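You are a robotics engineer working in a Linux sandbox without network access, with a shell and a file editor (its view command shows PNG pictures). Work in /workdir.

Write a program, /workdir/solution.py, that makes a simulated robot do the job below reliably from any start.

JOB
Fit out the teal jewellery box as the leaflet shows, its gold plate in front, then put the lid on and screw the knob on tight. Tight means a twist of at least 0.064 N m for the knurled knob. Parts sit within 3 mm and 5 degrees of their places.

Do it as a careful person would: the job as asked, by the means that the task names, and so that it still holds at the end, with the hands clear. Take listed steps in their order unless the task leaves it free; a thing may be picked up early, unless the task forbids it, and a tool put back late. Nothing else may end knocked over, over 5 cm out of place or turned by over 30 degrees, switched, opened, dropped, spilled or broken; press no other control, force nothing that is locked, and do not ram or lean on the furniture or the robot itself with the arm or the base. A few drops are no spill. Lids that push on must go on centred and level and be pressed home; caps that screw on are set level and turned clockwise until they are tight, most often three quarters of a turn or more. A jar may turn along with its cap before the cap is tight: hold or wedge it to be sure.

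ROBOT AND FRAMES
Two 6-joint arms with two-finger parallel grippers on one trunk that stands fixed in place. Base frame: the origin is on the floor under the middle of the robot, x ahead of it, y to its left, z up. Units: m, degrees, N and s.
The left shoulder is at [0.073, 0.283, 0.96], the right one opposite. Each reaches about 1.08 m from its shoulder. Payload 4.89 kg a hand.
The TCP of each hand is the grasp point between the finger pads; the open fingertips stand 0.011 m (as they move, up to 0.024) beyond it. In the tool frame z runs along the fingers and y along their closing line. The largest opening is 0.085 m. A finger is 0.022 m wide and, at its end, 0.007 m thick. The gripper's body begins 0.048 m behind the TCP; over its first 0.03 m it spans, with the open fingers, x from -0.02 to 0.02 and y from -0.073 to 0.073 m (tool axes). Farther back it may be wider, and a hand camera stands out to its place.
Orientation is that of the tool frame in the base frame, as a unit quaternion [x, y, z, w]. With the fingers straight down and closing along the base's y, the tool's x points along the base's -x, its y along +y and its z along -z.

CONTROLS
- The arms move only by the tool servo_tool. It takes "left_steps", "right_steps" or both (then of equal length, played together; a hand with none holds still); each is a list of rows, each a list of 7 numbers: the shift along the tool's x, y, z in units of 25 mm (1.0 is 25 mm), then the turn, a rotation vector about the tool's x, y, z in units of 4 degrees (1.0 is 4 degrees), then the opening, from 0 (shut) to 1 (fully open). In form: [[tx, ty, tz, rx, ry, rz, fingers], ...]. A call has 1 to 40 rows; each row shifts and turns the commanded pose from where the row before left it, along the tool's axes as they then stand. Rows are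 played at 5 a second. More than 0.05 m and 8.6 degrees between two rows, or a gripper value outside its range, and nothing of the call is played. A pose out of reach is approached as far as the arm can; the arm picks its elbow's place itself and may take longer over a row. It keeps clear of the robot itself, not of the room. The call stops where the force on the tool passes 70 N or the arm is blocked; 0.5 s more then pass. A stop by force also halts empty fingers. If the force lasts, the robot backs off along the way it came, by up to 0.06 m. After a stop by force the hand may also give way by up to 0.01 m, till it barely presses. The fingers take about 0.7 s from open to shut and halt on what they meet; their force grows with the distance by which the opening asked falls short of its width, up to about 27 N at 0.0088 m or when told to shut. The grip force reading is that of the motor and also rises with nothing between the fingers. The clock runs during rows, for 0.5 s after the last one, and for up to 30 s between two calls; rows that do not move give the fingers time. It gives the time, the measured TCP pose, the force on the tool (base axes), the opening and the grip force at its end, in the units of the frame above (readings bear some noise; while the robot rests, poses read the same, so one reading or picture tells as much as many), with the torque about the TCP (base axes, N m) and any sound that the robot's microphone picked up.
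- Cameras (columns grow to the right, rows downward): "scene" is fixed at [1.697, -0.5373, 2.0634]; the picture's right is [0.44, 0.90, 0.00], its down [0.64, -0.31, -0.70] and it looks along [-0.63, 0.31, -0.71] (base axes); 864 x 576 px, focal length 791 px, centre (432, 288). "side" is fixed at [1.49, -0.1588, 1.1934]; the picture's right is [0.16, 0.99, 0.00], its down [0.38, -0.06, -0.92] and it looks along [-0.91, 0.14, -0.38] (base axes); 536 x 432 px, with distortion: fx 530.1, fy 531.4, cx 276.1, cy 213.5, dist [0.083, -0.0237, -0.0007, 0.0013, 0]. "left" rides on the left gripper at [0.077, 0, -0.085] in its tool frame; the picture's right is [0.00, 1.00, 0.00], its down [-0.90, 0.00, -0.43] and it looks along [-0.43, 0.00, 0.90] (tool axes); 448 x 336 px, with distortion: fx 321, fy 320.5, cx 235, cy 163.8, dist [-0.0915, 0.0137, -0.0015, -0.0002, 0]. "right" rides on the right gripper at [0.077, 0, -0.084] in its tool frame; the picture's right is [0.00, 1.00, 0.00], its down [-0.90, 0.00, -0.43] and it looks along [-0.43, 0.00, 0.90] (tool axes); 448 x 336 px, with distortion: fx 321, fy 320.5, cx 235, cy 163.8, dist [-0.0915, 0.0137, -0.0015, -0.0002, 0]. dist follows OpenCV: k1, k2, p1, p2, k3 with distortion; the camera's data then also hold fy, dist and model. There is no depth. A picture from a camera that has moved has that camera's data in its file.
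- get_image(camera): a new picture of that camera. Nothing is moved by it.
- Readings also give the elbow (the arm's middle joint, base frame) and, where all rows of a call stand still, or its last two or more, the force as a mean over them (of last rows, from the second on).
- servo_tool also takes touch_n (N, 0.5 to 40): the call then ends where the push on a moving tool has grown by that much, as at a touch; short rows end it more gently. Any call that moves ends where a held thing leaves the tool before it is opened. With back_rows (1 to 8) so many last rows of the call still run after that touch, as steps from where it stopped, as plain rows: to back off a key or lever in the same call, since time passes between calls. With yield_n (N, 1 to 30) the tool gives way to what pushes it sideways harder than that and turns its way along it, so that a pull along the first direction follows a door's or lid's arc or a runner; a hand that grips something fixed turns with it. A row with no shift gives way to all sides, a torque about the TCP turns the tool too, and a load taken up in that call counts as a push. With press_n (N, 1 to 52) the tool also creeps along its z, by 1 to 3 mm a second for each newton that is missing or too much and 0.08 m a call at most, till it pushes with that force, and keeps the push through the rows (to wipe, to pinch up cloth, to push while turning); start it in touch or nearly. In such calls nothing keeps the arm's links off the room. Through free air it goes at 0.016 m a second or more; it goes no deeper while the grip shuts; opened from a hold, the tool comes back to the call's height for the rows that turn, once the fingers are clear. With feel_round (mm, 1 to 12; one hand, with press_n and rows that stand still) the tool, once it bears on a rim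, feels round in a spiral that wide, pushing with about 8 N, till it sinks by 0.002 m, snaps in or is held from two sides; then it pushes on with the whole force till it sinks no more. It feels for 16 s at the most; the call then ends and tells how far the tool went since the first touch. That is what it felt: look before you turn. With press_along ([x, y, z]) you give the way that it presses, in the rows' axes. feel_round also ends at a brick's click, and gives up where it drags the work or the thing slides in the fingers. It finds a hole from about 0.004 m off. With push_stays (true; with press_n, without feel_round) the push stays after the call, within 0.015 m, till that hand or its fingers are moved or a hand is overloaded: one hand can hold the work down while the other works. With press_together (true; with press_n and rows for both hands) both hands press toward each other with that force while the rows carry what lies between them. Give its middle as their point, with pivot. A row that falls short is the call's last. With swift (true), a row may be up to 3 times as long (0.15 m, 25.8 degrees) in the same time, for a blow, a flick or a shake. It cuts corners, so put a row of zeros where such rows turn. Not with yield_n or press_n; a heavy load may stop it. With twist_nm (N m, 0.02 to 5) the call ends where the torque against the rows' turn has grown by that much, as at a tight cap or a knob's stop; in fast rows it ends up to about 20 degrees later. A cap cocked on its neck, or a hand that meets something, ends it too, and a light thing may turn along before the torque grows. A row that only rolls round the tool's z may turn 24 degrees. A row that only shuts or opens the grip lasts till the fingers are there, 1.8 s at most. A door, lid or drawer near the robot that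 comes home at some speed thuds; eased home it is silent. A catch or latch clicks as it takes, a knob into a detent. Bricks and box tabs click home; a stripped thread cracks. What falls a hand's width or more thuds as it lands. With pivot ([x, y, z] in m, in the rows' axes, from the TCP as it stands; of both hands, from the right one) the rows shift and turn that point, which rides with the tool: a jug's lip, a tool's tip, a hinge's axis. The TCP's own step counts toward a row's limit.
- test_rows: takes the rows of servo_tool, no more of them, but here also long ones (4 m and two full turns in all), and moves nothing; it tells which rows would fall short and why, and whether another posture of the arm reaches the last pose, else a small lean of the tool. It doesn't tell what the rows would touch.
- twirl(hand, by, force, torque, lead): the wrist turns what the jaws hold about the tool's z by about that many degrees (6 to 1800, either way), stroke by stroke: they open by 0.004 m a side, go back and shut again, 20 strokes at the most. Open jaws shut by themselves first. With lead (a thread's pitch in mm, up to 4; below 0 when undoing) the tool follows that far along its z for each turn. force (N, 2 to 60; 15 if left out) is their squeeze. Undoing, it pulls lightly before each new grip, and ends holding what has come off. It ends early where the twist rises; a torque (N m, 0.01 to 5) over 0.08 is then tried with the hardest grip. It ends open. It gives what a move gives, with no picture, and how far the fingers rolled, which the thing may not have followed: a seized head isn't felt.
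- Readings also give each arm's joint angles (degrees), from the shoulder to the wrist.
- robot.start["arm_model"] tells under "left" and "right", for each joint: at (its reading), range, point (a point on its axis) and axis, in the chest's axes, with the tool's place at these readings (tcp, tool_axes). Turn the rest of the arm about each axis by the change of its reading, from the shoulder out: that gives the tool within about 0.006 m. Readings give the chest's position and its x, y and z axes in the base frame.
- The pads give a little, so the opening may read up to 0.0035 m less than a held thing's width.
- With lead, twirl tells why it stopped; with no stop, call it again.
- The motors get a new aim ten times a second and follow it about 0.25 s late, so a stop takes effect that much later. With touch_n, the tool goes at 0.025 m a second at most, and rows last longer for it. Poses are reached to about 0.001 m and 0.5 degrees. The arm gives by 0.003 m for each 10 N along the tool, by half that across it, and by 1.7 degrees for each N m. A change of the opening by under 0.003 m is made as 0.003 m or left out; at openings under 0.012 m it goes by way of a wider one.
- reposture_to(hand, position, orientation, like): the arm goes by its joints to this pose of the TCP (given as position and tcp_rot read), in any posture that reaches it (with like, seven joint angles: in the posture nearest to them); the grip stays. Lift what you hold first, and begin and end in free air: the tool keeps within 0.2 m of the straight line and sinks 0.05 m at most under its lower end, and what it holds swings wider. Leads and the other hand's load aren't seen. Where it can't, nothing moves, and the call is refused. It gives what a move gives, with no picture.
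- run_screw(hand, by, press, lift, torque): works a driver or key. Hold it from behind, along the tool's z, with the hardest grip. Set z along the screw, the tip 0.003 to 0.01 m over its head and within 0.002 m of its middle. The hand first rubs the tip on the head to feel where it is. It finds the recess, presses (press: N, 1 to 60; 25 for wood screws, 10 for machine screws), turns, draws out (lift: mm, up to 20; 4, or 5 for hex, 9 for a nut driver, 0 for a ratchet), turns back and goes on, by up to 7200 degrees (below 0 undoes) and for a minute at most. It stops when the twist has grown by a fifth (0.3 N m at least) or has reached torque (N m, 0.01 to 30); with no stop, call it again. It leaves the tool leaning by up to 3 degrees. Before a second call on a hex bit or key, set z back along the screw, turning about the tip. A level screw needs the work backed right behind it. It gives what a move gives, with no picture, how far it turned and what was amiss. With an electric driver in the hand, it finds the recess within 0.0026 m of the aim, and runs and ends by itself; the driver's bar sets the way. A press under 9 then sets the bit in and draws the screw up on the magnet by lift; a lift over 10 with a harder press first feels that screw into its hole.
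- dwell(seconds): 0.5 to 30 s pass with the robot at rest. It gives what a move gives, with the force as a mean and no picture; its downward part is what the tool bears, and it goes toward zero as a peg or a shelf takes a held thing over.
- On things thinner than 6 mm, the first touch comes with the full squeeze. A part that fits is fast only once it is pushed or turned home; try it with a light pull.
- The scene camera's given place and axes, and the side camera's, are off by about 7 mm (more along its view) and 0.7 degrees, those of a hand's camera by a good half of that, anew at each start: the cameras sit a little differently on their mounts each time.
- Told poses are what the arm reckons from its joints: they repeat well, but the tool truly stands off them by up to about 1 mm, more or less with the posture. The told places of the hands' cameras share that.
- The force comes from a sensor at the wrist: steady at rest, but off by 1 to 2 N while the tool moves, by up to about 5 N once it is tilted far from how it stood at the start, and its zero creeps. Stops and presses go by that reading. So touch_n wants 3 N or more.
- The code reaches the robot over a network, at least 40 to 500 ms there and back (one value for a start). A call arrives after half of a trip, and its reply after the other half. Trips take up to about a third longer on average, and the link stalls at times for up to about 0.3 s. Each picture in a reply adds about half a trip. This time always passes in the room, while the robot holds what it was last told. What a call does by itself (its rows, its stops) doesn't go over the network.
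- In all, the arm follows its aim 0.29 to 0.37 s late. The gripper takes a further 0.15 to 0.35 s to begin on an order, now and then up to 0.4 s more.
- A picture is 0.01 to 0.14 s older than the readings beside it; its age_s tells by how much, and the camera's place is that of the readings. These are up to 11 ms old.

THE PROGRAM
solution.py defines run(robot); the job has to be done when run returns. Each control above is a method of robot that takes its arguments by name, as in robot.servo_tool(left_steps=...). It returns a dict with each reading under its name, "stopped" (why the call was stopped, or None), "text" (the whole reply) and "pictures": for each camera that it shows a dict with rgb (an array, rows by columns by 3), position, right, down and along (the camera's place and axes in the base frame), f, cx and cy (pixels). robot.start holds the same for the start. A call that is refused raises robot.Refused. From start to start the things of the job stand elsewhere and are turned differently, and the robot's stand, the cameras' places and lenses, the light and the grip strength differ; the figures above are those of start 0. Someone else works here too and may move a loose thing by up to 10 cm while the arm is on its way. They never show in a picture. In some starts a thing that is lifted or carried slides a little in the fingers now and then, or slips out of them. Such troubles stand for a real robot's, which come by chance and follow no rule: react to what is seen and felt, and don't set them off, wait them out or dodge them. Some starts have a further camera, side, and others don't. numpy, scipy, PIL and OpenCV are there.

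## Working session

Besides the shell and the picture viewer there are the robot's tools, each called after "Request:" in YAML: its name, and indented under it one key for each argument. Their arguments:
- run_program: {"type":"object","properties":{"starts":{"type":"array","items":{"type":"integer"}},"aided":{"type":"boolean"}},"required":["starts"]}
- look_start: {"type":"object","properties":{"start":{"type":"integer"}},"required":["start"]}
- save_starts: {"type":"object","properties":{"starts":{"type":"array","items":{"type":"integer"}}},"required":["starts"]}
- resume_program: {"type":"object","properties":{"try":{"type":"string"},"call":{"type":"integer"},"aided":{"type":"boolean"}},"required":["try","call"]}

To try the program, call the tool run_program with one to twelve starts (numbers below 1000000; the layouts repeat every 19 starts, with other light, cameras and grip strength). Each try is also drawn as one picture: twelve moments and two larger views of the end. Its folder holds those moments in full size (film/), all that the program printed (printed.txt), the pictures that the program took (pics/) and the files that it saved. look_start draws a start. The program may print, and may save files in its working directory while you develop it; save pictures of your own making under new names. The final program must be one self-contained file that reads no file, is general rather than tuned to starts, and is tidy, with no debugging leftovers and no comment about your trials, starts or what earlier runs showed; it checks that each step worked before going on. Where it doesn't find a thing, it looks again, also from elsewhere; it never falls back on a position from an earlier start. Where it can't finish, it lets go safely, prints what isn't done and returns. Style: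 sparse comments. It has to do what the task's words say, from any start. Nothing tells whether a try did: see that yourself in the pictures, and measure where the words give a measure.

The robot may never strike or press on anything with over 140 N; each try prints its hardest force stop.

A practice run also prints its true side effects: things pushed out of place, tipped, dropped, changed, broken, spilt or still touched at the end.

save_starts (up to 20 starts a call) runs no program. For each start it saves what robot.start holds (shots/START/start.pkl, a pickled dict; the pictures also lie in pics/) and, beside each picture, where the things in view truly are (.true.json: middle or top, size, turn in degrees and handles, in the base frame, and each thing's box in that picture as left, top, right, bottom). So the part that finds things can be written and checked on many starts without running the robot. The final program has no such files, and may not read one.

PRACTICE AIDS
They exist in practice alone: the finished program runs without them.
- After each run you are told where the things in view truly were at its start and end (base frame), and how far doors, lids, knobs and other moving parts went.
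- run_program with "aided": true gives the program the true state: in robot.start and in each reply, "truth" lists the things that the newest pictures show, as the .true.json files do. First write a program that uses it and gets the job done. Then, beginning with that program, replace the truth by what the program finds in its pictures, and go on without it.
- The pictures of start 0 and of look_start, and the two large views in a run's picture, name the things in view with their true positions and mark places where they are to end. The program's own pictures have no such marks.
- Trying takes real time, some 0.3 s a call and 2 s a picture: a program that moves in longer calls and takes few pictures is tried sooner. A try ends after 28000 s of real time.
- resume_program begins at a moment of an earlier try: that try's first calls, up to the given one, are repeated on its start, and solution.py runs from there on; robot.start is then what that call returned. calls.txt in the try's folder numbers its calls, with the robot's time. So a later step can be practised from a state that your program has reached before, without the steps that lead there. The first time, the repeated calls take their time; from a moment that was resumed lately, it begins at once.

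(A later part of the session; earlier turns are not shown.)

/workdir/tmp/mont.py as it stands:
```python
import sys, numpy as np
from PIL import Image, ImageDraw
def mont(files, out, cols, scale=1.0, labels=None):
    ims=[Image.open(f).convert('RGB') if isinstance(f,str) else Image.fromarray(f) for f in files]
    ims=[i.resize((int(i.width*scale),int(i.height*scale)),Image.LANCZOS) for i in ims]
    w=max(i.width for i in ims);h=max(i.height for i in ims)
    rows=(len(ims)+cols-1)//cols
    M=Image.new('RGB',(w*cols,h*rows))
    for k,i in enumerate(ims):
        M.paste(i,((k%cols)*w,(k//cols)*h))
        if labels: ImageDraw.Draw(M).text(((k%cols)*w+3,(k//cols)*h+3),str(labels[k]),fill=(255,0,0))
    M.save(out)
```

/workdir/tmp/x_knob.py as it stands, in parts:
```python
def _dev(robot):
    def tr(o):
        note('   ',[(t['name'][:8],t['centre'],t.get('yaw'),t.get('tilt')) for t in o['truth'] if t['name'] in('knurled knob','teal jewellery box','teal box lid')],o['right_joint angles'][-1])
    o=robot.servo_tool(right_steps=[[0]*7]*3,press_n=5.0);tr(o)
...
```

```bash
cd /workdir && sed -e "s/{'press_n': 5.0[^}]*}//; s/teal jew/box/; s/teal box/lid/" runs/015_start3/dev.txt | paste - - | sed -E 's/t=[0-9.]+ r servo//; s/\[0\.61[0-9]*, 0\.10[0-9]*, //g' | cut -c1-260
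```

```text
#1  n=3  0.831] F [-2.0, -1.3, 6.3] M [0.03, -0.05, -0.02] w 0.0247 25.7 	    [('box', 0.756], 7.0, 0), ('lid', 0.781], -173.0, 0), ('knurled ', 0.813], 45.0, 0)] -44.9
#2  n=5  0.8309] F [-1.8, -1.6, 4.3] M [0.06, -0.1, 0.0] w 0.0247 25.6 	      T knurled knob 1 0.813] 15.0 tilt 0 in tool [ 1.  0. 18.]
    [('box', 0.756], 7.0, 0), ('lid', 0.781], -173.0, 0), ('knurled ', 0.813], 15.0, 0)] -14.7	#3  n=5  0.8308] F [1.1, -1.8, 3.6] M [0.01, -0.04, 0.0] w 0.0247 25.6 
      T knurled knob 1 0.813] -15.0 tilt 0 in tool [ 1.  0. 18.]	    [('box', 0.756], 7.0, 0), ('lid', 0.781], -173.0, 0), ('knurled ', 0.813], -15.0, 0)] 15.0
#4  n=5  0.8306] F [-1.1, -3.6, 6.2] M [0.04, -0.09, 0.01] w 0.0247 25.8 	      T knurled knob 1 0.813] -45.0 tilt 0 in tool [ 1.  1. 18.]
    [('box', 0.756], 7.0, 0), ('lid', 0.781], -173.0, 0), ('knurled ', 0.813], -45.0, 0)] 45.2	#5  n=5  0.8305] F [-0.1, -1.4, 6.3] M [0.04, -0.1, 0.01] w 0.0247 25.9 
      T knurled knob 1 0.813] -75.0 tilt 0 in tool [ 1. -0. 17.]	    [('box', 0.756], 7.0, 0), ('lid', 0.781], -173.0, 0), ('knurled ', 0.813], -75.0, 0)] 75.1
#6  n=5  0.8303] F [-2.9, -3.5, 4.4] M [0.07, -0.05, -0.01] w 0.0247 25.9 	      T knurled knob 1 0.813] -105.0 tilt 0 in tool [ 1.  1. 17.]
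    [('box', 0.756], 7.0, 0), ('lid', 0.781], -173.0, 0), ('knurled ', 0.813], -105.0, 0)] 105.2	#7  n=5  0.8302] F [-2.7, -3.5, 4.3] M [-0.01, 0.0, -0.01] w 0.0247 26.0 
      T knurled knob 1 0.813] -135.0 tilt 0 in tool [ 1.  0. 17.]	    [('box', 0.756], 7.0, 0), ('lid', 0.781], -173.0, 0), ('knurled ', 0.813], -135.0, 0)] 135.4
#8  n=3  0.8302] F [-0.1, -0.2, -0.1] M [0.05, -0.03, -0.01] w 0.036 0.1 	    [('box', 0.756], 7.0, 0), ('lid', 0.781], -173.0, 0), ('knurled ', 0.813], -135.0, 0)] 135.4
#9  n=9  0.8283] F [-0.4, -0.6, -0.3] M [0.1, -0.05, -0.04] w 0.036 0.0 	    [('box', 0.756], 7.0, 0), ('lid', 0.781], -173.0, 0), ('knurled ', 0.813], -135.0, 0)] -44.5
#10  n=3  0.8284] F [-0.4, -0.7, 0.4] M [0.09, -0.08, -0.03] w 0.0247 25.7 	    [('box', 0.756], 7.0, 0), ('lid', 0.781], -173.0, 0), ('knurled ', 0.813], -135.0, 0)] -44.7
#11  n=5  0.8283] F [-1.6, -1.3, 6.3] M [0.0, 0.03, 0.01] w 0.0247 25.5 	      T knurled knob 1 0.813] -165.0 tilt 0 in tool [-1. -0. 15.]
    [('box', 0.756], 7.0, 0), ('lid', 0.781], -173.0, 0), ('knurled ', 0.813], -165.0, 0)] -14.7	#12  n=5  0.8283] F [-2.1, -1.7, 6.3] M [0.09, -0.05, 0.0] w 0.0247 25.8 
      T knurled knob 1 0.813] 165.0 tilt 0 in tool [-1.  0. 15.]	    [('box', 0.756], 7.0, 0), ('lid', 0.781], -173.0, 0), ('knurled ', 0.813], 165.0, 0)] 15.1
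#13  n=5  0.8282] F [-1.1, -0.4, 4.2] M [0.0, -0.01, -0.02] w 0.0247 25.9 	      T knurled knob 1 0.813] 135.0 tilt 0 in tool [-1.  0. 15.]
    [('box', 0.756], 7.0, 0), ('lid', 0.781], -173.0, 0), ('knurled ', 0.813], 135.0, 0)] 45.1	#14  n=5  0.828] F [-1.3, -0.9, 4.1] M [0.08, -0.06, -0.01] w 0.0247 25.9 
      T knurled knob 1 0.813] 105.0 tilt 0 in tool [-1.  0. 15.]	    [('box', 0.756], 7.0, 0), ('lid', 0.781], -173.0, 0), ('knurled ', 0.813], 105.0, 0)] 75.1
#15  n=5  0.8279] F [-1.4, -0.6, 6.1] M [-0.01, 0.03, -0.01] w 0.0247 25.9 	      T knurled knob 1 0.813] 75.0 tilt 0 in tool [ 0. -0. 15.]
    [('box', 0.756], 7.0, 0), ('lid', 0.781], -173.0, 0), ('knurled ', 0.813], 75.0, 0)] 105.5	#16  n=5  0.8278] F [-1.7, -0.7, 6.2] M [-0.02, 0.03, 0.0] w 0.0247 25.6 
      T knurled knob 1 0.812] 45.0 tilt 0 in tool [-0. -1. 16.]	    [('box', 0.756], 7.0, 0), ('lid', 0.781], -173.0, 0), ('knurled ', 0.812], 45.0, 0)] 135.3
#17  n=3  0.8279] F [-0.6, 0.0, 0.1] M [0.01, -0.07, -0.03] w 0.036 0.0 	    [('box', 0.756], 7.0, 0), ('lid', 0.781], -173.0, 0), ('knurled ', 0.812], 45.0, 0)] 135.3
#18  n=9  0.8253] F [-0.4, -0.6, -0.6] M [0.1, -0.06, -0.02] w 0.036 0.1 	    [('box', 0.756], 7.0, 0), ('lid', 0.781], -173.0, 0), ('knurled ', 0.812], 45.0, 0)] -44.7
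#19  n=3  0.8254] F [-0.6, -0.3, -0.6] M [0.05, -0.06, -0.02] w 0.0247 25.8 	    [('box', 0.756], 7.0, 0), ('lid', 0.781], -173.0, 0), ('knurled ', 0.812], 45.0, 0)] -44.6
#20  n=5  0.8253] F [-1.6, -1.1, 4.1] M [0.14, -0.02, -0.01] w 0.0247 25.5 	      T knurled knob 1 0.812] 15.0 tilt 0 in tool [-0.  0. 13.]
    [('box', 0.756], 7.0, 0), ('lid', 0.781], -173.0, 0), ('knurled ', 0.812], 15.0, 0)] -14.8	#21  n=5  0.8252] F [-1.5, -1.1, 3.7] M [0.06, -0.04, 0.0] w 0.0247 25.9 
      T knurled knob 1 0.812] -15.0 tilt 0 in tool [ 0.  0. 13.]	    [('box', 0.756], 7.0, 0), ('lid', 0.781], -173.0, 0), ('knurled ', 0.812], -15.0, 0)] 15.1
#22  n=5  0.8251] F [-1.3, -0.7, 4.2] M [0.01, -0.05, 0.0] w 0.0247 26.2 	      T knurled knob 1 0.812] -45.0 tilt 0 in tool [ 0.  0. 13.]
    [('box', 0.756], 7.0, 0), ('lid', 0.781], -173.0, 0), ('knurled ', 0.812], -45.0, 0)] 45.1	#23  n=5  0.825] F [-1.4, -1.1, 4.1] M [0.08, -0.05, -0.01] w 0.0247 25.7 
      T knurled knob 1 0.812] -75.0 tilt 0 in tool [ 0.  0. 13.]	    [('box', 0.756], 7.0, 0), ('lid', 0.781], -173.0, 0), ('knurled ', 0.812], -75.0, 0)] 75.1
#24  n=5  0.8249] F [-1.6, -0.7, 4.3] M [0.04, -0.04, -0.02] w 0.0247 26.0 	      T knurled knob 1 0.812] -105.0 tilt 0 in tool [ 1. -0. 13.]
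    [('box', 0.756], 7.0, 0), ('lid', 0.781], -173.0, 0), ('knurled ', 0.812], -105.0, 0)] 105.1	#25  n=5  0.8248] F [-2.1, -1.3, 6.3] M [0.07, -0.04, -0.01] w 0.0247 26.4 
      T knurled knob 1 0.812] -135.0 tilt 0 in tool [ 0. -0. 13.]	    [('box', 0.756], 7.0, 0), ('lid', 0.781], -173.0, 0), ('knurled ', 0.812], -135.0, 0)] 135.2
#26  n=3  0.8249] F [-0.8, -0.4, 0.0] M [0.05, -0.1, -0.02] w 0.036 0.1 	    [('box', 0.756], 7.0, 0), ('lid', 0.781], -173.0, 0), ('knurled ', 0.812], -135.0, 0)] 135.1
#27  n=9  0.8225] F [0.1, -0.4, 0.1] M [0.06, 0.02, -0.04] w 0.036 0.1 	    [('box', 0.756], 7.0, 0), ('lid', 0.781], -173.0, 0), ('knurled ', 0.812], -135.0, 0)] -44.7
#28  n=3  0.8225] F [0.1, -0.3, 0.3] M [0.03, 0.04, -0.03] w 0.0247 25.8 	    [('box', 0.756], 7.0, 0), ('lid', 0.781], -173.0, 0), ('knurled ', 0.812], -135.0, 0)] -44.6
#29  n=5  0.8224] F [-1.6, -1.4, 6.1] M [0.02, 0.01, 0.0] w 0.0247 25.2 	      T knurled knob 1 0.812] -164.0 tilt 0 in tool [-0.  0. 10.]
    [('box', 0.756], 7.0, 0), ('lid', 0.781], -173.0, 0), ('knurled ', 0.812], -164.0, 0)] -15.0	#30  n=5  0.8223] F [-2.3, -1.0, 6.6] M [-0.01, -0.06, 0.01] w 0.0247 25.8 
      T knurled knob 1 0.812] 165.0 tilt 0 in tool [-0.  1. 10.]	    [('box', 0.756], 7.0, 0), ('lid', 0.781], -173.0, 0), ('knurled ', 0.812], 165.0, 0)] 15.1
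#31  n=5  0.8223] F [-1.1, -0.6, 4.7] M [0.0, 0.01, 0.0] w 0.0247 25.5 	      T knurled knob 1 0.812] 135.0 tilt 0 in tool [ 0.  0. 10.]
    [('box', 0.756], 7.0, 0), ('lid', 0.781], -173.0, 0), ('knurled ', 0.812], 135.0, 0)] 45.2	#32  n=5  0.8222] F [-1.3, -1.1, 3.9] M [0.06, -0.02, -0.01] w 0.0247 25.7 
      T knurled knob 1 0.812] 105.0 tilt 0 in tool [ 0.  0. 10.]	    [('box', 0.756], 7.0, 0), ('lid', 0.781], -173.0, 0), ('knurled ', 0.812], 105.0, 0)] 75.2
#33  n=5  0.8221] F [-1.1, -1.1, 4.1] M [0.05, 0.0, -0.02] w 0.0247 25.0 	      T knurled knob 1 0.812] 75.0 tilt 0 in tool [ 1.  0. 10.]
    [('box', 0.756], 7.0, 0), ('lid', 0.781], -173.0, 0), ('knurled ', 0.812], 75.0, 0)] 105.1	#34  n=5  0.822] F [-2.1, -1.3, 6.0] M [0.06, -0.05, 0.0] w 0.0247 26.0 
      T knurled knob 1 0.811] 45.0 tilt 0 in tool [ 0. -0. 11.]	    [('box', 0.756], 7.0, 0), ('lid', 0.781], -173.0, 0), ('knurled ', 0.811], 45.0, 0)] 135.3
cpu 0.11012699999999997	
```

```bash
cd /workdir && wc -l src/*.py && cat build.sh && cat src/a_core.py src/b_models.py
```

```text
   74 src/a_core.py
  110 src/b_models.py
  343 src/c_vision.py
  144 src/d_arm.py
  350 src/e_job.py
 1021 total
#!/bin/bash
cd /workdir
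cat src/*.py > solution.py
if [ "$1" != final ]; then cat tmp/hook.py >> solution.py; for f in "$@"; do cat tmp/$f.py >> solution.py; done; fi
python3 -m py_compile solution.py
"""Fits out the teal jewellery box, puts its lid on and screws the knob tight."""
import itertools

import cv2
import numpy as np
from scipy import ndimage
from scipy.spatial.transform import Rotation

MM = 0.001
UP = np.array([0.0, 0.0, 1.0])
DOWN = np.diag([-1.0, 1.0, -1.0])


# ---------------------------------------------------------------- poses

def pose(p=(0, 0, 0), R=None):
    T = np.eye(4)
    T[:3, 3] = p
    if R is not None:
        T[:3, :3] = R
    return T


def rot(vec):
    return cv2.Rodrigues(np.asarray(vec, float))[0]


def rot_vec(R):
    return Rotation.from_matrix(R).as_rotvec()


def rx(deg):
    return rot([np.radians(deg), 0, 0])


def ry(deg):
    return rot([0, np.radians(deg), 0])


def rz(deg):
    return rot([0, 0, np.radians(deg)])


def inv(T):
    return pose(-T[:3, :3].T @ T[:3, 3], T[:3, :3].T)


def apply(T, points):
    return np.asarray(points) @ T[:3, :3].T + T[:3, 3]


def nudge(T, step):
    """T shifted and turned in its own axes."""
    return T @ pose(step[:3], rot(step[3:]))


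def raised(T, dz):
    return pose((0, 0, dz)) @ T


def yaw_of(T):
    return np.degrees(np.arctan2(T[1, 0], T[0, 0]))


def wrap(deg, period=360):
    return (deg + period / 2) % period - period / 2


def gap(A, B):
    """Distance and angle (degrees) between two poses."""
    D = inv(A) @ B
    return np.linalg.norm(D[:3, 3]), np.degrees(np.linalg.norm(rot_vec(D[:3, :3])))


# ---------------------------------------------------------------- the things, in mm about the middle of each foot

class Part:
    """A convex piece whose outline shows as a step in one colour channel, except behind other pieces."""

    def __init__(self, points, channel=None, contrast=0.2, behind=()):
        self.points = np.asarray(points, float) * MM
        self.channel, self.contrast, self.behind = channel, contrast, behind


class Kind:
    """`face` are points that show `colour`; the thing looks the same after a turn by `period`."""

    def __init__(self, name, size, period, colour, face, model):
        self.name, self.period, self.colour, self.model = name, period, colour, model
        self.size = np.array(size, float) * MM
        self.face = np.array(face, float) * MM
        self.corners = np.array(block(size[0], size[1], 0, size[2])) * MM


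def block(length, width, low, high, x=0.0, y=0.0):
    return [(x + i * length / 2, y + j * width / 2, z)
            for i in (-1, 1) for j in (-1, 1) for z in sorted({low, high})]


def drum(radius, low, high):
    turn = np.linspace(0, 2 * np.pi, 32, endpoint=False)
    return [(radius * np.cos(a), radius * np.sin(a), z) for a in turn for z in sorted({low, high})]


def grid(xs, ys, zs):
    return list(itertools.product(xs, ys, zs))


def ring_pad_model():
    arc = np.linspace(0, np.pi, 9)
    pieces = [block(49, 49.6, 3, 30) + block(46, 46, 0, 0)]
    pieces += [[(x, y + 8 * np.cos(a), 30 + 7.2 * np.sin(a)) for x in (-24.5, 24.5) for a in arc]
               for y in (-16.8, 0, 16.8)]
    return [Part(piece, "pink", 0.25, [(j, 0.5) for j in range(4) if j != i]) for i, piece in enumerate(pieces)]


def pillow_model():
    turn = np.linspace(0, 2 * np.pi, 40, endpoint=False)
    across, up = (np.sign(v) * np.abs(v) ** 0.56 for v in (np.cos(turn), np.sin(turn)))
    return [Part([(end * x, (25 - less) * a, 18.5 + (18.9 - less) * b) for end in (-1, 1)
                  for x, less in ((24.8, 3.8), (20.8, 0)) for a, b in zip(across, up)], "grey", 0.15)]


def divider_tops(spans, y=0.0, z=26.0):
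    return [Part(block(b - a, 4, z, z, (a + b) / 2, y), "pale") for a, b in spans]


LONG_SPANS = ((-85, -31.5), (-24, 24), (31.5, 85))
SHORT_SPANS = ((-53, 53),)
GROOVES, GROOVE_FLOOR = (-37, 0, 37), 8

BOX = Kind("box", (187, 131, 32), 180, "cream", grid((-60, 0, 60), (-58, 58), [32]), [
    Part(block(187, 131, 0, 19.2), "dark", behind=[(1, 2)]),
    Part(block(178.2, 122.1, 19.2, 31.9), "cream"),
    Part(block(163.9, 108, 32, 32), "dark", 0.1)])
LID = Kind("lid", (187, 131, 33), 180, "teal", grid((-65, -40, 40, 65), (-35, 0, 35), [33]), [
    Part(block(186.3, 130.4, 0, 32.8), "dark"),
    Part(block(162.8, 107.6, 33, 33), "gold"),
    Part(block(158.6, 103.6, 33, 33), "plain")])
RACK = Kind("divider rack", (130, 102, 18), 360, "brown", grid((-45, 0, 45), (-22, -15, 15, 22), [18]), [
    Part(block(129.7, 101.8, 0, 18), "dark", behind=[(1, 2)]),
    Part(block(170, 4, 8, 34, y=37))])
LONG_DIVIDER = Kind("long divider", (170, 4, 26), 180, "cream", grid((-50, -10, 10, 50), [0], [26]),
                    divider_tops(LONG_SPANS))
SHORT_DIVIDER = Kind("short divider", (106, 4, 26), 180, "cream", grid((-40, -15, 15, 40), [0], [26]),
                     divider_tops(SHORT_SPANS))
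RING_PAD = Kind("ring pad", (50, 50, 37), 180, "pink", grid((-15, 0, 15), (-16, 0, 16), [36]), ring_pad_model())
PILLOW = Kind("watch pillow", (50, 50, 37), 180, "grey", grid((-12, 0, 12), (-12, 0, 12), [36]), pillow_model())
EARRING_PAD = Kind("earring pad", (50, 50, 37), 90, "blue", grid((-18, 0, 18), (-18, 0, 18), [37]), [
    Part(block(49.5, 49.5, 3, 35.5) + block(47, 47, 0, 37), "blue", 0.25)])
KNOB = Kind("knob", (25, 25, 18), 1, "gold", grid((-6, 0, 6), (-6, 0, 6), [14]), [
    Part(drum(12, 5.7, 17.8), "gold", 0.25)])

# width, opening round it, height of the fingertips on it and their offset from its middle; turns of the tool
HOLDS = {
    LONG_DIVIDER: ((4, 16, 11.5, 12), (0, 180)),
    SHORT_DIVIDER: ((4, 16, 11.5, -17), (0, 180)),
    RING_PAD: ((50, 64, 12, 0), (0, 90, 180, 270)),
    PILLOW: ((49.5, 64, 12, 0), (0, 90, 180, 270)),
    EARRING_PAD: ((50, 64, 12, 0), (0, 90, 180, 270)),
    LID: ((22, 40, 35.5, 0), range(0, 360, 10)),
    KNOB: ((24, 38, 2.5, 0), range(0, 360, 15)),
}

PLATE = np.array(grid((-12, -6, 0, 6, 12), [-66], (8, 10, 12))) * MM
RIM, FLOOR, LEDGE, BOSS_TOP = 32 * MM, 5 * MM, 19.2 * MM, 42 * MM
CELL = 55.5 * MM
TABLE_GUESS = 0.74


class Thing:
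    def __init__(self, kind, T):
        self.kind, self.pose = kind, T

    @property
    def solid(self):
        return apply(self.pose, self.kind.corners)

    def distance(self, points):
        half = self.kind.size / 2
        outside = np.abs(apply(inv(self.pose), points) - UP * half) - half
        return np.linalg.norm(np.maximum(outside, 0), axis=-1) + np.minimum(outside.max(-1), 0)
```

```bash
cd /workdir && cat src/c_vision.py
```

```text
# ---------------------------------------------------------------- pictures

CHANNELS = {
    "light": (1 / 3, 1 / 3, 1 / 3),
    "dark": (-1 / 3, -1 / 3, -1 / 3),
    "cream": (1.0, 1.0, -2.0),
    "pink": (1.0, -1.0, 0.0),
    "blue": (-1.0, 0.0, 1.0),
    "gold": (1.0, 0.0, -1.0),
    "plain": (-1.0, 0.0, 1.0),
    "pale": (-0.2, 1.2, 0.0),
    "grey": (-1.3, -0.3, 0.9),
}
COLOURS = {  # hue, saturation and value, as a share of the table's brightness
    "pink": ((315, 358), (0.35, 1), (0.08, 9)),
    "blue": ((205, 245), (0.4, 1), (0.08, 9)),
    "teal": ((140, 205), (0.12, 1), (0.03, 0.9)),
    "gold": ((27, 58), (0.3, 1), (0.2, 9)),
    "cream": ((28, 70), (0.08, 0.62), (0.2, 9)),
    "brown": ((5, 33), (0.3, 1), (0.06, 0.8)),
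    "grey": ((0, 360), (0, 0.3), (0.08, 0.9)),
}


class Camera:
    """What is learnt about a camera: its error on the mount and its colour cast."""

    def __init__(self):
        self.error = np.zeros(6)
        self.white = None


class View:
    def __init__(self, picture, camera, blind=()):
        self.camera = camera
        self.blind = list(blind)
        axes = np.column_stack([picture[k] for k in ("right", "down", "along")])
        self.told = pose(picture["position"], Rotation.from_matrix(axes).as_matrix())
        self.f = np.array([picture["f"], picture.get("fy", picture["f"])], float)
        self.c = np.array([picture["cx"], picture["cy"]], float)
        self.dist = np.array(picture.get("dist", np.zeros(5)), float)
        self.raw = np.asarray(picture["rgb"], np.float32)
        self.size = np.array(self.raw.shape[1::-1])
        self.balance()

    def balance(self):
        white = self.table_colour() if self.camera.white is None else self.camera.white
        self.rgb = self.raw / white.astype(np.float32)
        self._layers = {}

    def table_colour(self):
        pixels = cv2.blur(self.raw, (5, 5))[::4, ::4].reshape(-1, 3)
        level = pixels.sum(1)
        low, high = np.percentile(level, [75, 95])
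        return np.median(pixels[(level >= low) & (level <= high)], axis=0)

    @property
    def pose(self):
        return nudge(self.told, self.camera.error)

    def channel(self, name):
        if name not in self._layers:
            self._layers[name] = self.rgb @ np.array(CHANNELS[name], np.float32)
        return self._layers[name]

    def mask(self, colour):
        if (colour,) not in self._layers:
            hsv = cv2.cvtColor(cv2.GaussianBlur(self.rgb, (0, 0), 0.8), cv2.COLOR_RGB2HSV)
            low, high = np.array(COLOURS[colour]).T
            mask = ((hsv >= low) & (hsv <= high)).all(2)
            if colour == "grey":
                light = self.channel("light")
                width = int(0.085 * self.f[0] / max(self.pose[2, 3] - TABLE_GUESS, 0.1))
                around = cv2.morphologyEx(cv2.blur(light, (5, 5)), cv2.MORPH_CLOSE, np.ones((width, width)))
                mask &= (light < 0.75 * around) & (cv2.blur(self.channel("blue"), (5, 5)) > -0.025)
            self._layers[colour,] = mask.astype(np.float32)
        return self._layers[colour,]

    def shows(self, colour, points, hidden=()):
        """For those of the points that are in sight, whether they have that colour."""
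        xy = self.flat(points)
        xy = xy[self.clear(xy, hidden)]
        return sample(self.mask(colour), self.bend(xy)) if len(xy) else np.zeros(0)

    def flat(self, points, at=None):
        q = apply(inv(self.pose if at is None else at), points)
        return q[..., :2] / np.maximum(q[..., 2:], 0.01)

    def bend(self, xy):
        k1, k2, p1, p2, k3 = self.dist[:5]
        x, y = xy[..., 0], xy[..., 1]
        r2 = x * x + y * y
        s = np.minimum(r2, 1.5)
        k = 1 + s * (k1 + s * (k2 + s * k3))
        u = x * k + 2 * p1 * x * y + p2 * (r2 + 2 * x * x)
        v = y * k + 2 * p2 * x * y + p1 * (r2 + 2 * y * y)
        return np.stack([u, v], -1) * self.f + self.c

    def project(self, points, at=None):
        return self.bend(self.flat(points, at))

    def on_plane(self, pixels, z):
        K = np.array([[self.f[0], 0, self.c[0]], [0, self.f[1], self.c[1]], [0, 0, 1]])
        xy = cv2.undistortPoints(np.reshape(pixels, (-1, 1, 2)).astype(float), K, self.dist)[:, 0]
        T = self.pose
        rays = np.column_stack([xy, np.ones(len(xy))]) @ T[:3, :3].T
        return T[:3, 3] + rays * ((z - T[2, 3]) / np.minimum(rays[:, 2], -0.02))[:, None]

    def hull(self, points):
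        xy = self.flat(points)
        return cv2.convexHull((xy * 1000).astype(np.float32), returnPoints=False)[:, 0], xy

    def covers(self, points, xy, margin):
        """Which of the flat picture points lie within `margin` pixels of that solid's outline or in it."""
        order, corners = self.hull(points)
        if len(order) < 3:
            return np.zeros(len(xy), bool)
        a = corners[order]
        d = np.roll(a, -1, 0) - a
        out = np.column_stack([d[:, 1], -d[:, 0]]) / (np.linalg.norm(d, axis=1)[:, None] + 1e-12)
        return (xy @ out.T - (a * out).sum(1)).max(1) * self.f[0] < margin

    def clear(self, xy, hidden=(), margin=3.0):
        uv = self.bend(xy)
        ok = ((uv > 3) & (uv < self.size - 4)).all(1)
        for solid in (*self.blind, *hidden):
            ok &= ~self.covers(solid, xy, margin)
        return ok


def sample(image, uv):
    uv = np.asarray(uv, np.float32)
    at = uv if uv.ndim == 3 else uv[None]
    values = cv2.remap(image, at[..., 0], at[..., 1], cv2.INTER_LINEAR, borderMode=cv2.BORDER_REPLICATE)
    return values if uv.ndim == 3 else values[0]


class Marks:
    """Points on a model's outlines, each with the picture edge found nearest to it."""

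    def __init__(self, view, model, T, reach, hidden=(), spacing=5.0):
        solids = [apply(T, part.points) for part in model]
        found = []
        for index, (part, solid) in enumerate(zip(model, solids)):
            if part.channel:
                found.append(self._along(view, index, part, solids, reach, hidden, spacing))
        self.view = view
        (self.part, self.points, self.normal, self.uv, self.offset, self.strength) = (
            np.concatenate(column) for column in zip(*found))
        self.target = self.uv + self.normal * self.offset[:, None]

    @staticmethod
    def _along(view, index, part, solids, reach, hidden, spacing):
        order, xy = view.hull(solids[index])
        after = np.roll(order, -1)
        lengths = np.minimum(np.linalg.norm(xy[after] - xy[order], axis=1) * view.f[0], 1500) + 1e-9
        ends = np.cumsum(lengths)
        s = np.arange(spacing / 2, ends[-1], spacing)
        side = np.searchsorted(ends, s)
        t = (1 - (ends[side] - s) / lengths[side])[:, None]
        i, j = order[side], after[side]
        points = part.points[i] * (1 - t) + part.points[j] * t
        flat = view.flat(solids[index][i] * (1 - t) + solids[index][j] * t)
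        keep = view.clear(flat, hidden)
        for other, margin in part.behind:
            keep &= ~view.covers(solids[other], flat, margin)
        points, flat, heading = points[keep], flat[keep], (xy[j] - xy[i])[keep]
        uv = view.bend(flat)
        if not len(uv):
            return np.zeros(0, int), points, uv, uv, np.zeros(0), np.zeros(0)
        tangent = view.bend(flat + heading * 0.01) - uv
        tangent /= np.linalg.norm(tangent, axis=1)[:, None] + 1e-12
        normal = np.column_stack([tangent[:, 1], -tangent[:, 0]])
        steps = np.arange(-reach - 3, reach + 3.01, 0.5)
        line = uv[:, None] + normal[:, None] * steps[None, :, None]
        image = view.channel(part.channel)
        profile = np.mean([sample(image, line + tangent[:, None] * k) for k in (-2, -1, 0, 1, 2)], 0)
        slope = -6 * ndimage.gaussian_filter1d(profile, 1.5, axis=1, order=1, mode="nearest")
        peak = (slope >= np.roll(slope, 1, 1)) & (slope > np.roll(slope, -1, 1)) & (np.abs(steps) <= reach)
        merit = np.where(peak, np.sqrt(np.maximum(slope, 0)) * (1 - 0.5 * np.abs(steps) / reach), 0)
        best = np.clip(merit.argmax(1), 1, len(steps) - 2)
        rows = np.arange(len(best))
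        left, top, right = (slope[rows, best + k] for k in (-1, 0, 1))
        offset = steps[best] + 0.25 * (left - right) / np.minimum(left - 2 * top + right, -1e-9)
        seen = merit.max(1) > 0
        strength = np.where(seen, np.clip(top / part.contrast * 1.5 - 0.5, 0, 1), 0)
        return np.full(len(uv), index), points, normal, uv, np.where(seen, offset, 0), strength

    def misses(self, T, at=None):
        return ((self.view.project(apply(T, self.points), at) - self.target) * self.normal).sum(1)

    def agreement(self, slack=1.5):
        return self.strength * np.exp(-0.5 * (self.offset / slack) ** 2)


def solve(misses, weights, start, scale, spread):
    """Robust Gauss-Newton steps; `spread` is how far each unknown is expected to lie from zero."""
    x = np.array(start, float)
    for _ in range(3):
        r = misses(x)
        J = np.column_stack([(misses(x + e * 1e-5) - r) / 1e-5 for e in np.eye(len(x))])
        w = weights / (1 + (r / scale) ** 2) / scale ** 2
        prior = 1 / np.square(spread)
        x = x - np.linalg.solve(J.T @ (J * w[:, None]) + np.diag(prior), J.T @ (w * r) + prior * x)
    return x


def fit(views, model, T, freedom, reaches=(10, 6, 4, 2.5, 2.5), hidden=()):
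    """Moves T till the model's outlines lie on the pictures' edges; gives it and the share that agrees."""
    spread = np.array(freedom, float)
    free = spread > 0
    step = np.zeros(6)

    def moved(x):
        step[free] = x
        return nudge(T, step)

    x = np.zeros(free.sum())
    for reach in reaches:
        marks = [Marks(view, model, moved(x), reach, hidden) for view in views]
        weights = np.concatenate([m.strength for m in marks])
        if weights.sum() < 6:
            return moved(x), 0.0
        x = solve(lambda y: np.concatenate([m.misses(moved(y)) for m in marks]),
                  weights / 4, x, reach / 4, spread[free])
    return moved(x), agreement(views, model, moved(x), hidden)


def agreement(views, model, T, hidden=(), slack=1.5):
    votes = np.concatenate([Marks(view, model, T, 2 * slack, hidden).agreement(slack) for view in views])
    return votes.sum() / max(len(votes), 12)


ON_TABLE = (0.02, 0.02, 0.001, 0, 0, 0.5)


def pattern(view, kind, T):
    """How well the ring pad's grooves, the earring pad's studs or the lid's rosette lie where T has them."""
    def level(channel, points):
        return sample(view.channel(channel), view.project(apply(T, np.array(points) * MM)))

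    if kind is RING_PAD:
        along = (-16, -8, 0, 8, 16)
        crests = level("pink", grid(along, (-16.8, 0, 16.8), [37])).reshape(5, 3)
        grooves = level("pink", grid(along, (-10, -8.4, -6.8, 6.8, 8.4, 10), [33])).reshape(5, 2, 3).min(2)
        return np.clip(4 * (1 - np.median(2 * grooves / (crests[:, 1:] + crests[:, :-1] + 1e-3))), 0, 1)
    if kind is EARRING_PAD:
        studs, plain = level("light", block(22, 22, 37, 37)), level("light", drum(5, 37, 37))
        paler = level("gold", block(22, 22, 37, 37)) - level("gold", drum(5, 37, 37)).mean()
        return np.clip(4 * np.median(paler + np.abs(studs - plain.mean())), 0, 1)
    if kind is LID:
        return np.clip(4 * (np.median(level("gold", drum(16, 34, 34))) - np.median(level("gold", drum(32, 33, 33)))), 0, 1)
    return 1.0


def likeness(views, kind, T, hidden=()):
    """From 0 to 1: outlines, colour and pattern together."""
    colour = [view.shows(kind.colour, apply(T, kind.face), hidden) for view in views]
    seeing = [view for view, points in zip(views, colour) if len(points) >= len(kind.face) / 3]
    if not seeing:
        return 0.0
    marked = np.mean([pattern(view, kind, T) for view in seeing])
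    return agreement(seeing, kind.model, T, hidden) * (0.4 + 0.6 * np.concatenate(colour).mean()) * (0.6 + 0.4 * marked)


def in_sight(view, kind, T, hidden=()):
    return view.clear(view.flat(apply(T, kind.corners)), hidden).mean()


def patches(view, kind, table, count):
    """Places on the table with a patch of the thing's colour and size."""
    cell = 3 * MM
    offsets = np.arange(-170, 171) * cell
    middle = view.on_plane(view.c, table)[0]
    x, y = np.meshgrid(middle[0] + offsets, middle[1] + offsets)
    xy = view.flat(np.stack([x, y, np.full_like(x, table + 0.7 * kind.size[2])], -1))
    seen = view.clear(xy.reshape(-1, 2)).reshape(x.shape)
    plan = sample(view.mask(kind.colour), view.bend(xy)) * seen
    half = kind.size[:2] / 2
    reach = int(np.linalg.norm(half + 0.02) / cell)
    u, v = np.meshgrid(*[np.arange(-reach, reach + 1) * cell] * 2)
    yaws = np.arange(0, 180, 7.5) if half[0] > 0.04 else [0, 45]
    answers = []
    for yaw in yaws:
        out = (np.abs(np.stack([u, v], -1) @ rz(yaw)[:2, :2]) - half).max(-1)
        inner, band = out < -cell, (out > cell) & (out < 5 * cell)
        answers.append(cv2.filter2D(plan, -1, (inner / inner.sum() - 0.8 * band / band.sum()).astype(np.float32)))
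    best = np.max(answers, 0)
    found = []
    while len(found) < count and best.max() > 0.25:
        at = np.unravel_index(best.argmax(), best.shape)
        found.append(pose((x[at], y[at], table), rz(yaws[np.argmax([a[at] for a in answers])])))
        best[np.hypot(x - x[at], y - y[at]) < 1.7 * half[1]] = 0
    return found


def best_turn(views, kind, T, freedom=ON_TABLE, hidden=()):
    """Fits the thing from several turns about T; gives the likeness and the pose of the best."""
    if kind.size[0] > 0.08:
        turns = np.arange(0, kind.period, 180)
    else:
        turns = np.arange(0, kind.period, 30)
    scale = views[0].f[0] / np.linalg.norm(views[0].pose[:3, 3] - T[:3, 3])
    wide = max(0.009 * scale, 6)
    reaches = (wide, wide * 0.7, wide * 0.45, 4, 2.5)
    tried = [fit(views, kind.model, T @ pose(R=rz(turn)), freedom, reaches, hidden)[0] for turn in turns]
    return max(((likeness(views, kind, U, hidden), U) for U in tried), key=lambda entry: entry[0])


def detect(view, kind, table, count=4, freedom=ON_TABLE):
    found = [best_turn([view], kind, T, freedom) for T in patches(view, kind, table, count)]
    found = [(score, T) for score, T in found if score > 0.3 and in_sight(view, kind, T) >= 0.5]
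    return sorted(found, key=lambda entry: -entry[0])


def calibrate(views, camera, T):
    """Finds the camera's error on its mount and the box's pose together, from pictures of the box."""
    spread = np.array([4 * MM, 4 * MM, 10 * MM, 0.01, 0.01, 0.01, 0.02, 0.02, 0.03, 0.1])

    def box(x):
        return nudge(T, [*x[6:9], 0, 0, x[9]])

    x = np.concatenate([camera.error, np.zeros(4)])
    for reach in (14, 10, 8, 6, 4, 3, 2.5, 2):
        marks = [Marks(view, BOX.model, box(x), reach) for view in views]
        x = solve(lambda y: np.concatenate([m.misses(box(y), nudge(m.view.told, y[:6])) for m in marks]),
                  np.concatenate([m.strength for m in marks]) / 4, x, reach / 4, spread)
        camera.error = x[:6]
    return box(x), agreement(views, BOX.model, box(x))


def plate_in_front(views, T, hidden):
    """Above 0 if the gold plate is on the box's -y side, below 0 if on the other, None if neither is in sight."""
    votes = []
    for view, side in itertools.product(views, (1, -1)):
        points = apply(T, PLATE * (1, side, 1))
        sight = view.pose[:3, 3] - points.mean(0)
        facing = -side * T[:3, 1] @ sight / np.linalg.norm(sight)
        if facing * view.f[0] / np.linalg.norm(sight) > 300:
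            votes += list(side * (2 * view.shows("gold", points, hidden) - 1))
    return np.mean(votes) if len(votes) >= 10 else None
```

```bash
cd /workdir && cat src/d_arm.py tmp/hook.py tmp/dev.py
```

```text
# ---------------------------------------------------------------- the arm

FULL_OPENING = 0.085


class Failed(Exception):
    pass


def tip_reach(width):
    """How far the fingertips stand beyond the TCP."""
    return 0.0242 - 0.0133 * (max(width, 0) / FULL_OPENING) ** 2.6


def finger_blocks(width):
    tip, y = tip_reach(width) / MM, width / MM / 2
    return [np.array(block(*sizes, 0, side * (y + sizes[1] / 2))) * MM for side in (-1, 1)
            for sizes in ((22, 7, tip - 18, tip), (22, 15, tip - 42, tip - 18), (36, 32, tip - 65, tip - 42))]


def hand_points(width):
    """Points all over the fingers, the gripper's body, the camera and the wrist."""
    rest = [block(40, 146, -78, -48), block(60, 50, -115, -68, x=72), block(84, 84, -290, -78)]
    points = []
    for solid, count in [(s, 3) for s in finger_blocks(width)] + [(np.array(s) * MM, 5) for s in rest]:
        points += grid(*np.linspace(solid.min(0), solid.max(0), count).T)
    return np.array(points)


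def heading(T):
    """The tool's turn about the vertical, and the lean that remains."""
    x, y, z, w = Rotation.from_matrix(T[:3, :3] @ DOWN).as_quat()
    yaw = wrap(np.degrees(2 * np.arctan2(z, w)))
    return yaw, rot_vec(rz(-yaw) @ T[:3, :3] @ DOWN)


class Arm:
    def __init__(self, robot, side):
        self.robot, self.side = robot, side
        self.reading = robot.start
        self.aim = self.pose
        self.opening = min(self.width, FULL_OPENING)
        model = robot.start["arm_model"][side]
        real = [i for i, axis in enumerate(model["axis"]) if np.any(axis)]
        self.chest = pose(robot.start["chest position"], np.array(robot.start["chest axes"]).T)
        self.rest, self.limits, self.pivots, self.axes = (
            np.array(model[key], float)[real] for key in ("at", "range", "point", "axis"))
        self.axes /= np.linalg.norm(self.axes, axis=1)[:, None]
        self.rest_tool = pose(model["tcp"], Rotation.from_matrix(np.array(model["tool_axes"]).T).as_matrix())

    def read(self, name):
        return self.reading[f"{self.side}_{name}"]

    @property
    def pose(self):
        return pose(self.read("position"), Rotation.from_quat(self.read("tcp_rot")).as_matrix())

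    @property
    def width(self):
        return self.read("grip_width")

    @property
    def force(self):
        return np.array(self.read("ft_force"))

    def joints_for(self, T):
        """Joint angles for that tool pose in the arm's present kind of posture, or None."""
        goal = inv(self.chest) @ T
        q = self.rest.copy()
        for _ in range(40):
            moved, columns = np.eye(4), []
            for axis, pivot, angle in zip(self.axes, self.pivots, np.radians(q - self.rest)):
                columns.append((moved[:3, :3] @ axis, apply(moved, pivot)))
                R = rot(axis * angle)
                moved = moved @ pose(pivot - R @ pivot, R)
            tool = moved @ self.rest_tool
            miss = np.concatenate([goal[:3, 3] - tool[:3, 3], rot_vec(goal[:3, :3] @ tool[:3, :3].T)])
            if np.abs(miss).max() < 3e-4:
                q[-1] = wrap(q[-1])
                return q
            axes, pivots = np.array(columns).transpose(1, 0, 2)
            J = np.vstack([np.cross(axes, tool[:3, 3] - pivots).T, axes.T])
            step = np.degrees(J.T @ np.linalg.solve(J @ J.T + 1e-5 * np.eye(6), miss))
            step[:-1] *= min(1, 20 / (np.abs(step[:-1]).max() + 1e-9))
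            q += step
            q[:-1] = np.clip(q[:-1], *self.limits[:-1].T)
        return None

    def reaches(self, T, margin=10):
        q = self.joints_for(T)
        room = np.array([5, 5, margin, 5, 5, 3])
        return q is not None and bool(((q > self.limits[:, 0] + room) & (q < self.limits[:, 1] - room)).all())

    def wound(self, T):
        """The tool's heading, counted the way that the wrist can get there."""
        yaw, q = heading(T)[0], self.joints_for(T)
        about = 30 if q is None else q[0] * self.axes[0, 2] + q[-1] * np.sign(self.axes[-1, 2])
        return about + wrap(yaw - about)

    def path(self, A, B, step=0.035, turn=7.0):
        """Poses from A to B, eased at both ends; a held thing stays level along them."""
        (yaw_a, lean_a), (yaw_b, lean_b) = heading(A), heading(B)
        if abs(wrap(yaw_b - yaw_a)) > 20:
            yaw_a, yaw_b = self.wound(A), self.wound(B)
        else:
            yaw_b = yaw_a + wrap(yaw_b - yaw_a)
        angle = abs(yaw_b - yaw_a) + np.degrees(np.linalg.norm(lean_b - lean_a))
        count = int(np.ceil(max(gap(A, B)[0] / step, angle / turn, 1e-3)))
        weights = np.ones(count) if count < 3 else np.array([0.3, 0.7] + [1] * (count - 2) + [0.7, 0.3])
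        return [pose(A[:3, 3] * (1 - s) + B[:3, 3] * s,
                     rz(yaw_a * (1 - s) + yaw_b * s) @ rot(lean_a * (1 - s) + lean_b * s) @ DOWN)
                for s in np.cumsum(weights) / weights.sum()]

    def play(self, rows, **options):
        """Plays the rows with the present opening; False if they were stopped."""
        rows = [[*map(float, row), float(self.opening / FULL_OPENING)] for row in rows]
        for first in range(0, len(rows), 40):
            self.reading = self.robot.servo_tool(**{f"{self.side}_steps": rows[first:first + 40]}, **options)
            if self.reading["stopped"]:
                return False
        return True

    def move(self, *targets, step=0.035, **options):
        """Goes through the targets; what the joints' play leaves over is taken out by the next move."""
        poses = [self.aim]
        for T in targets:
            poses += self.path(poses[-1], T, step)
        steps = [inv(A) @ B for A, B in zip(poses, poses[1:])]
        rows = [[*(D[:3, 3] / 0.025), *(np.degrees(rot_vec(D[:3, :3])) / 4)] for D in steps]
        done = self.play(rows + [[0] * 6], **options)
        miss = inv(targets[-1]) @ self.pose
        done = done and np.linalg.norm(miss[:3, 3]) < 5 * MM
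        self.aim = nudge(targets[-1], 0.6 * np.append(miss[:3, 3], rot_vec(miss[:3, :3]))) if done else self.pose
        return done

    def feel(self, T, newtons):
        """Goes slowly toward T and ends at a push of that size; False then."""
        return self.move(T, step=0.003, touch_n=float(newtons))

    def grip(self, width):
        self.opening = float(np.clip(width, 0, FULL_OPENING))
        self.play([[0] * 6] * 2)



import pickle as _pk, traceback as _tb, time as _time
_LOG=[];_VIEWS=[];_txt=open('dev.txt','w')
def note(*a):
    print(*a,file=_txt);_txt.flush()
def _fmt(T): return '(%.1f %.1f %.1f | %s)'%(*(T[:3,3]*1000),' '.join('%.1f'%v for v in Rotation.from_matrix(T[:3,:3]).as_euler('xyz',degrees=True)))
class _R:
    def __init__(s,r): s.r=r;s.start=r.start;s.Refused=r.Refused;s.n=0
    def __getattr__(s,k):
        f=getattr(s.r,k)
        def g(**a):
            o=f(**a);s.n+=1
            _LOG.append((k,a,o))
            if k=='get_image': note(f'#{s.n} pic',a['camera'])
            elif k!='test_rows':
                h='left' if 'left_steps' in a or a.get('hand')=='left' else 'right'
                opt={x:y for x,y in a.items() if not x.endswith('steps')}
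                extra=[l for l in o['text'].split('\n') if not l.startswith(('left_','right_','chest','time_s','right joints','left joints'))]
                note(f'#{s.n} t={o["time_s"]} {h[0]} {k[:5]} n={len(a.get(h+"_steps",[]))}',opt or '',o[h+'_position'],'F',o[h+'_ft_force'],'M',o[h+'_moment'],'w',o[h+'_grip_width'],o[h+'_grasp_force'],' | '.join(extra)[:300])
            if 'truth' in o: _track(s,o)
            return o
        return g
_last={}
def _track(s,o):
    seen={}
    for t in o['truth']:
        seen[t['name']]=i=seen.get(t['name'],0)+1
        key=(t['name'],i);c=np.array(t['centre']);now=(c,t.get('yaw',0),t.get('tilt',0))
        old=_last.get(key)
        if old is not None and (np.abs(old[0]-c).max()>0.0015 or abs(wrap(old[1]-now[1]))>1.5 or abs(old[2]-now[2])>1.5):
            rel=''
            if 'right_position' in o:
                P=pose(o['right_position'],Rotation.from_quat(o['right_tcp_rot']).as_matrix());q=apply(inv(P),c)*1000
                if np.linalg.norm(q)<70: rel='in tool %s'%np.round(q)
            note('      T',*key,t['centre'],now[1],'tilt',now[2],rel);_last[key]=now
        if old is None: _last[key]=now
_run=run
def run(robot):
    r=_R(robot);t0=_time.process_time()
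    try: _dev(r) if '_dev' in globals() else _run(r)
    except Exception: print(_tb.format_exc()[-1500:]);note(_tb.format_exc())
    finally:
        note('cpu',_time.process_time()-t0)
        _pk.dump((robot.start,_LOG),open('log.pkl','wb'))
import sys,pickle,glob
sys.path.insert(0,'/workdir/tmp')
from mont import mont
src=''.join(open(f).read() for f in sorted(glob.glob('/workdir/src/*.py')))
exec(compile(src,'/workdir/tmp/all.py','exec')); open('/workdir/tmp/all.py','w').write(src)
def draw(view,model,T,hidden=(),k=2,im=None,reach=3):
    if im is None: im=cv2.resize(view.raw.astype(np.uint8),None,fx=k,fy=k,interpolation=cv2.INTER_CUBIC)
    m=Marks(view,model,T,reach,hidden)
    for uv,a in zip(m.uv,m.agreement()):
        cv2.circle(im,tuple(np.round(((uv+0.5)*k-0.5)*4).astype(int)),4,(0,255,0) if a>0.5 else (255,0,0),-1,cv2.LINE_AA,2)
    return im
```

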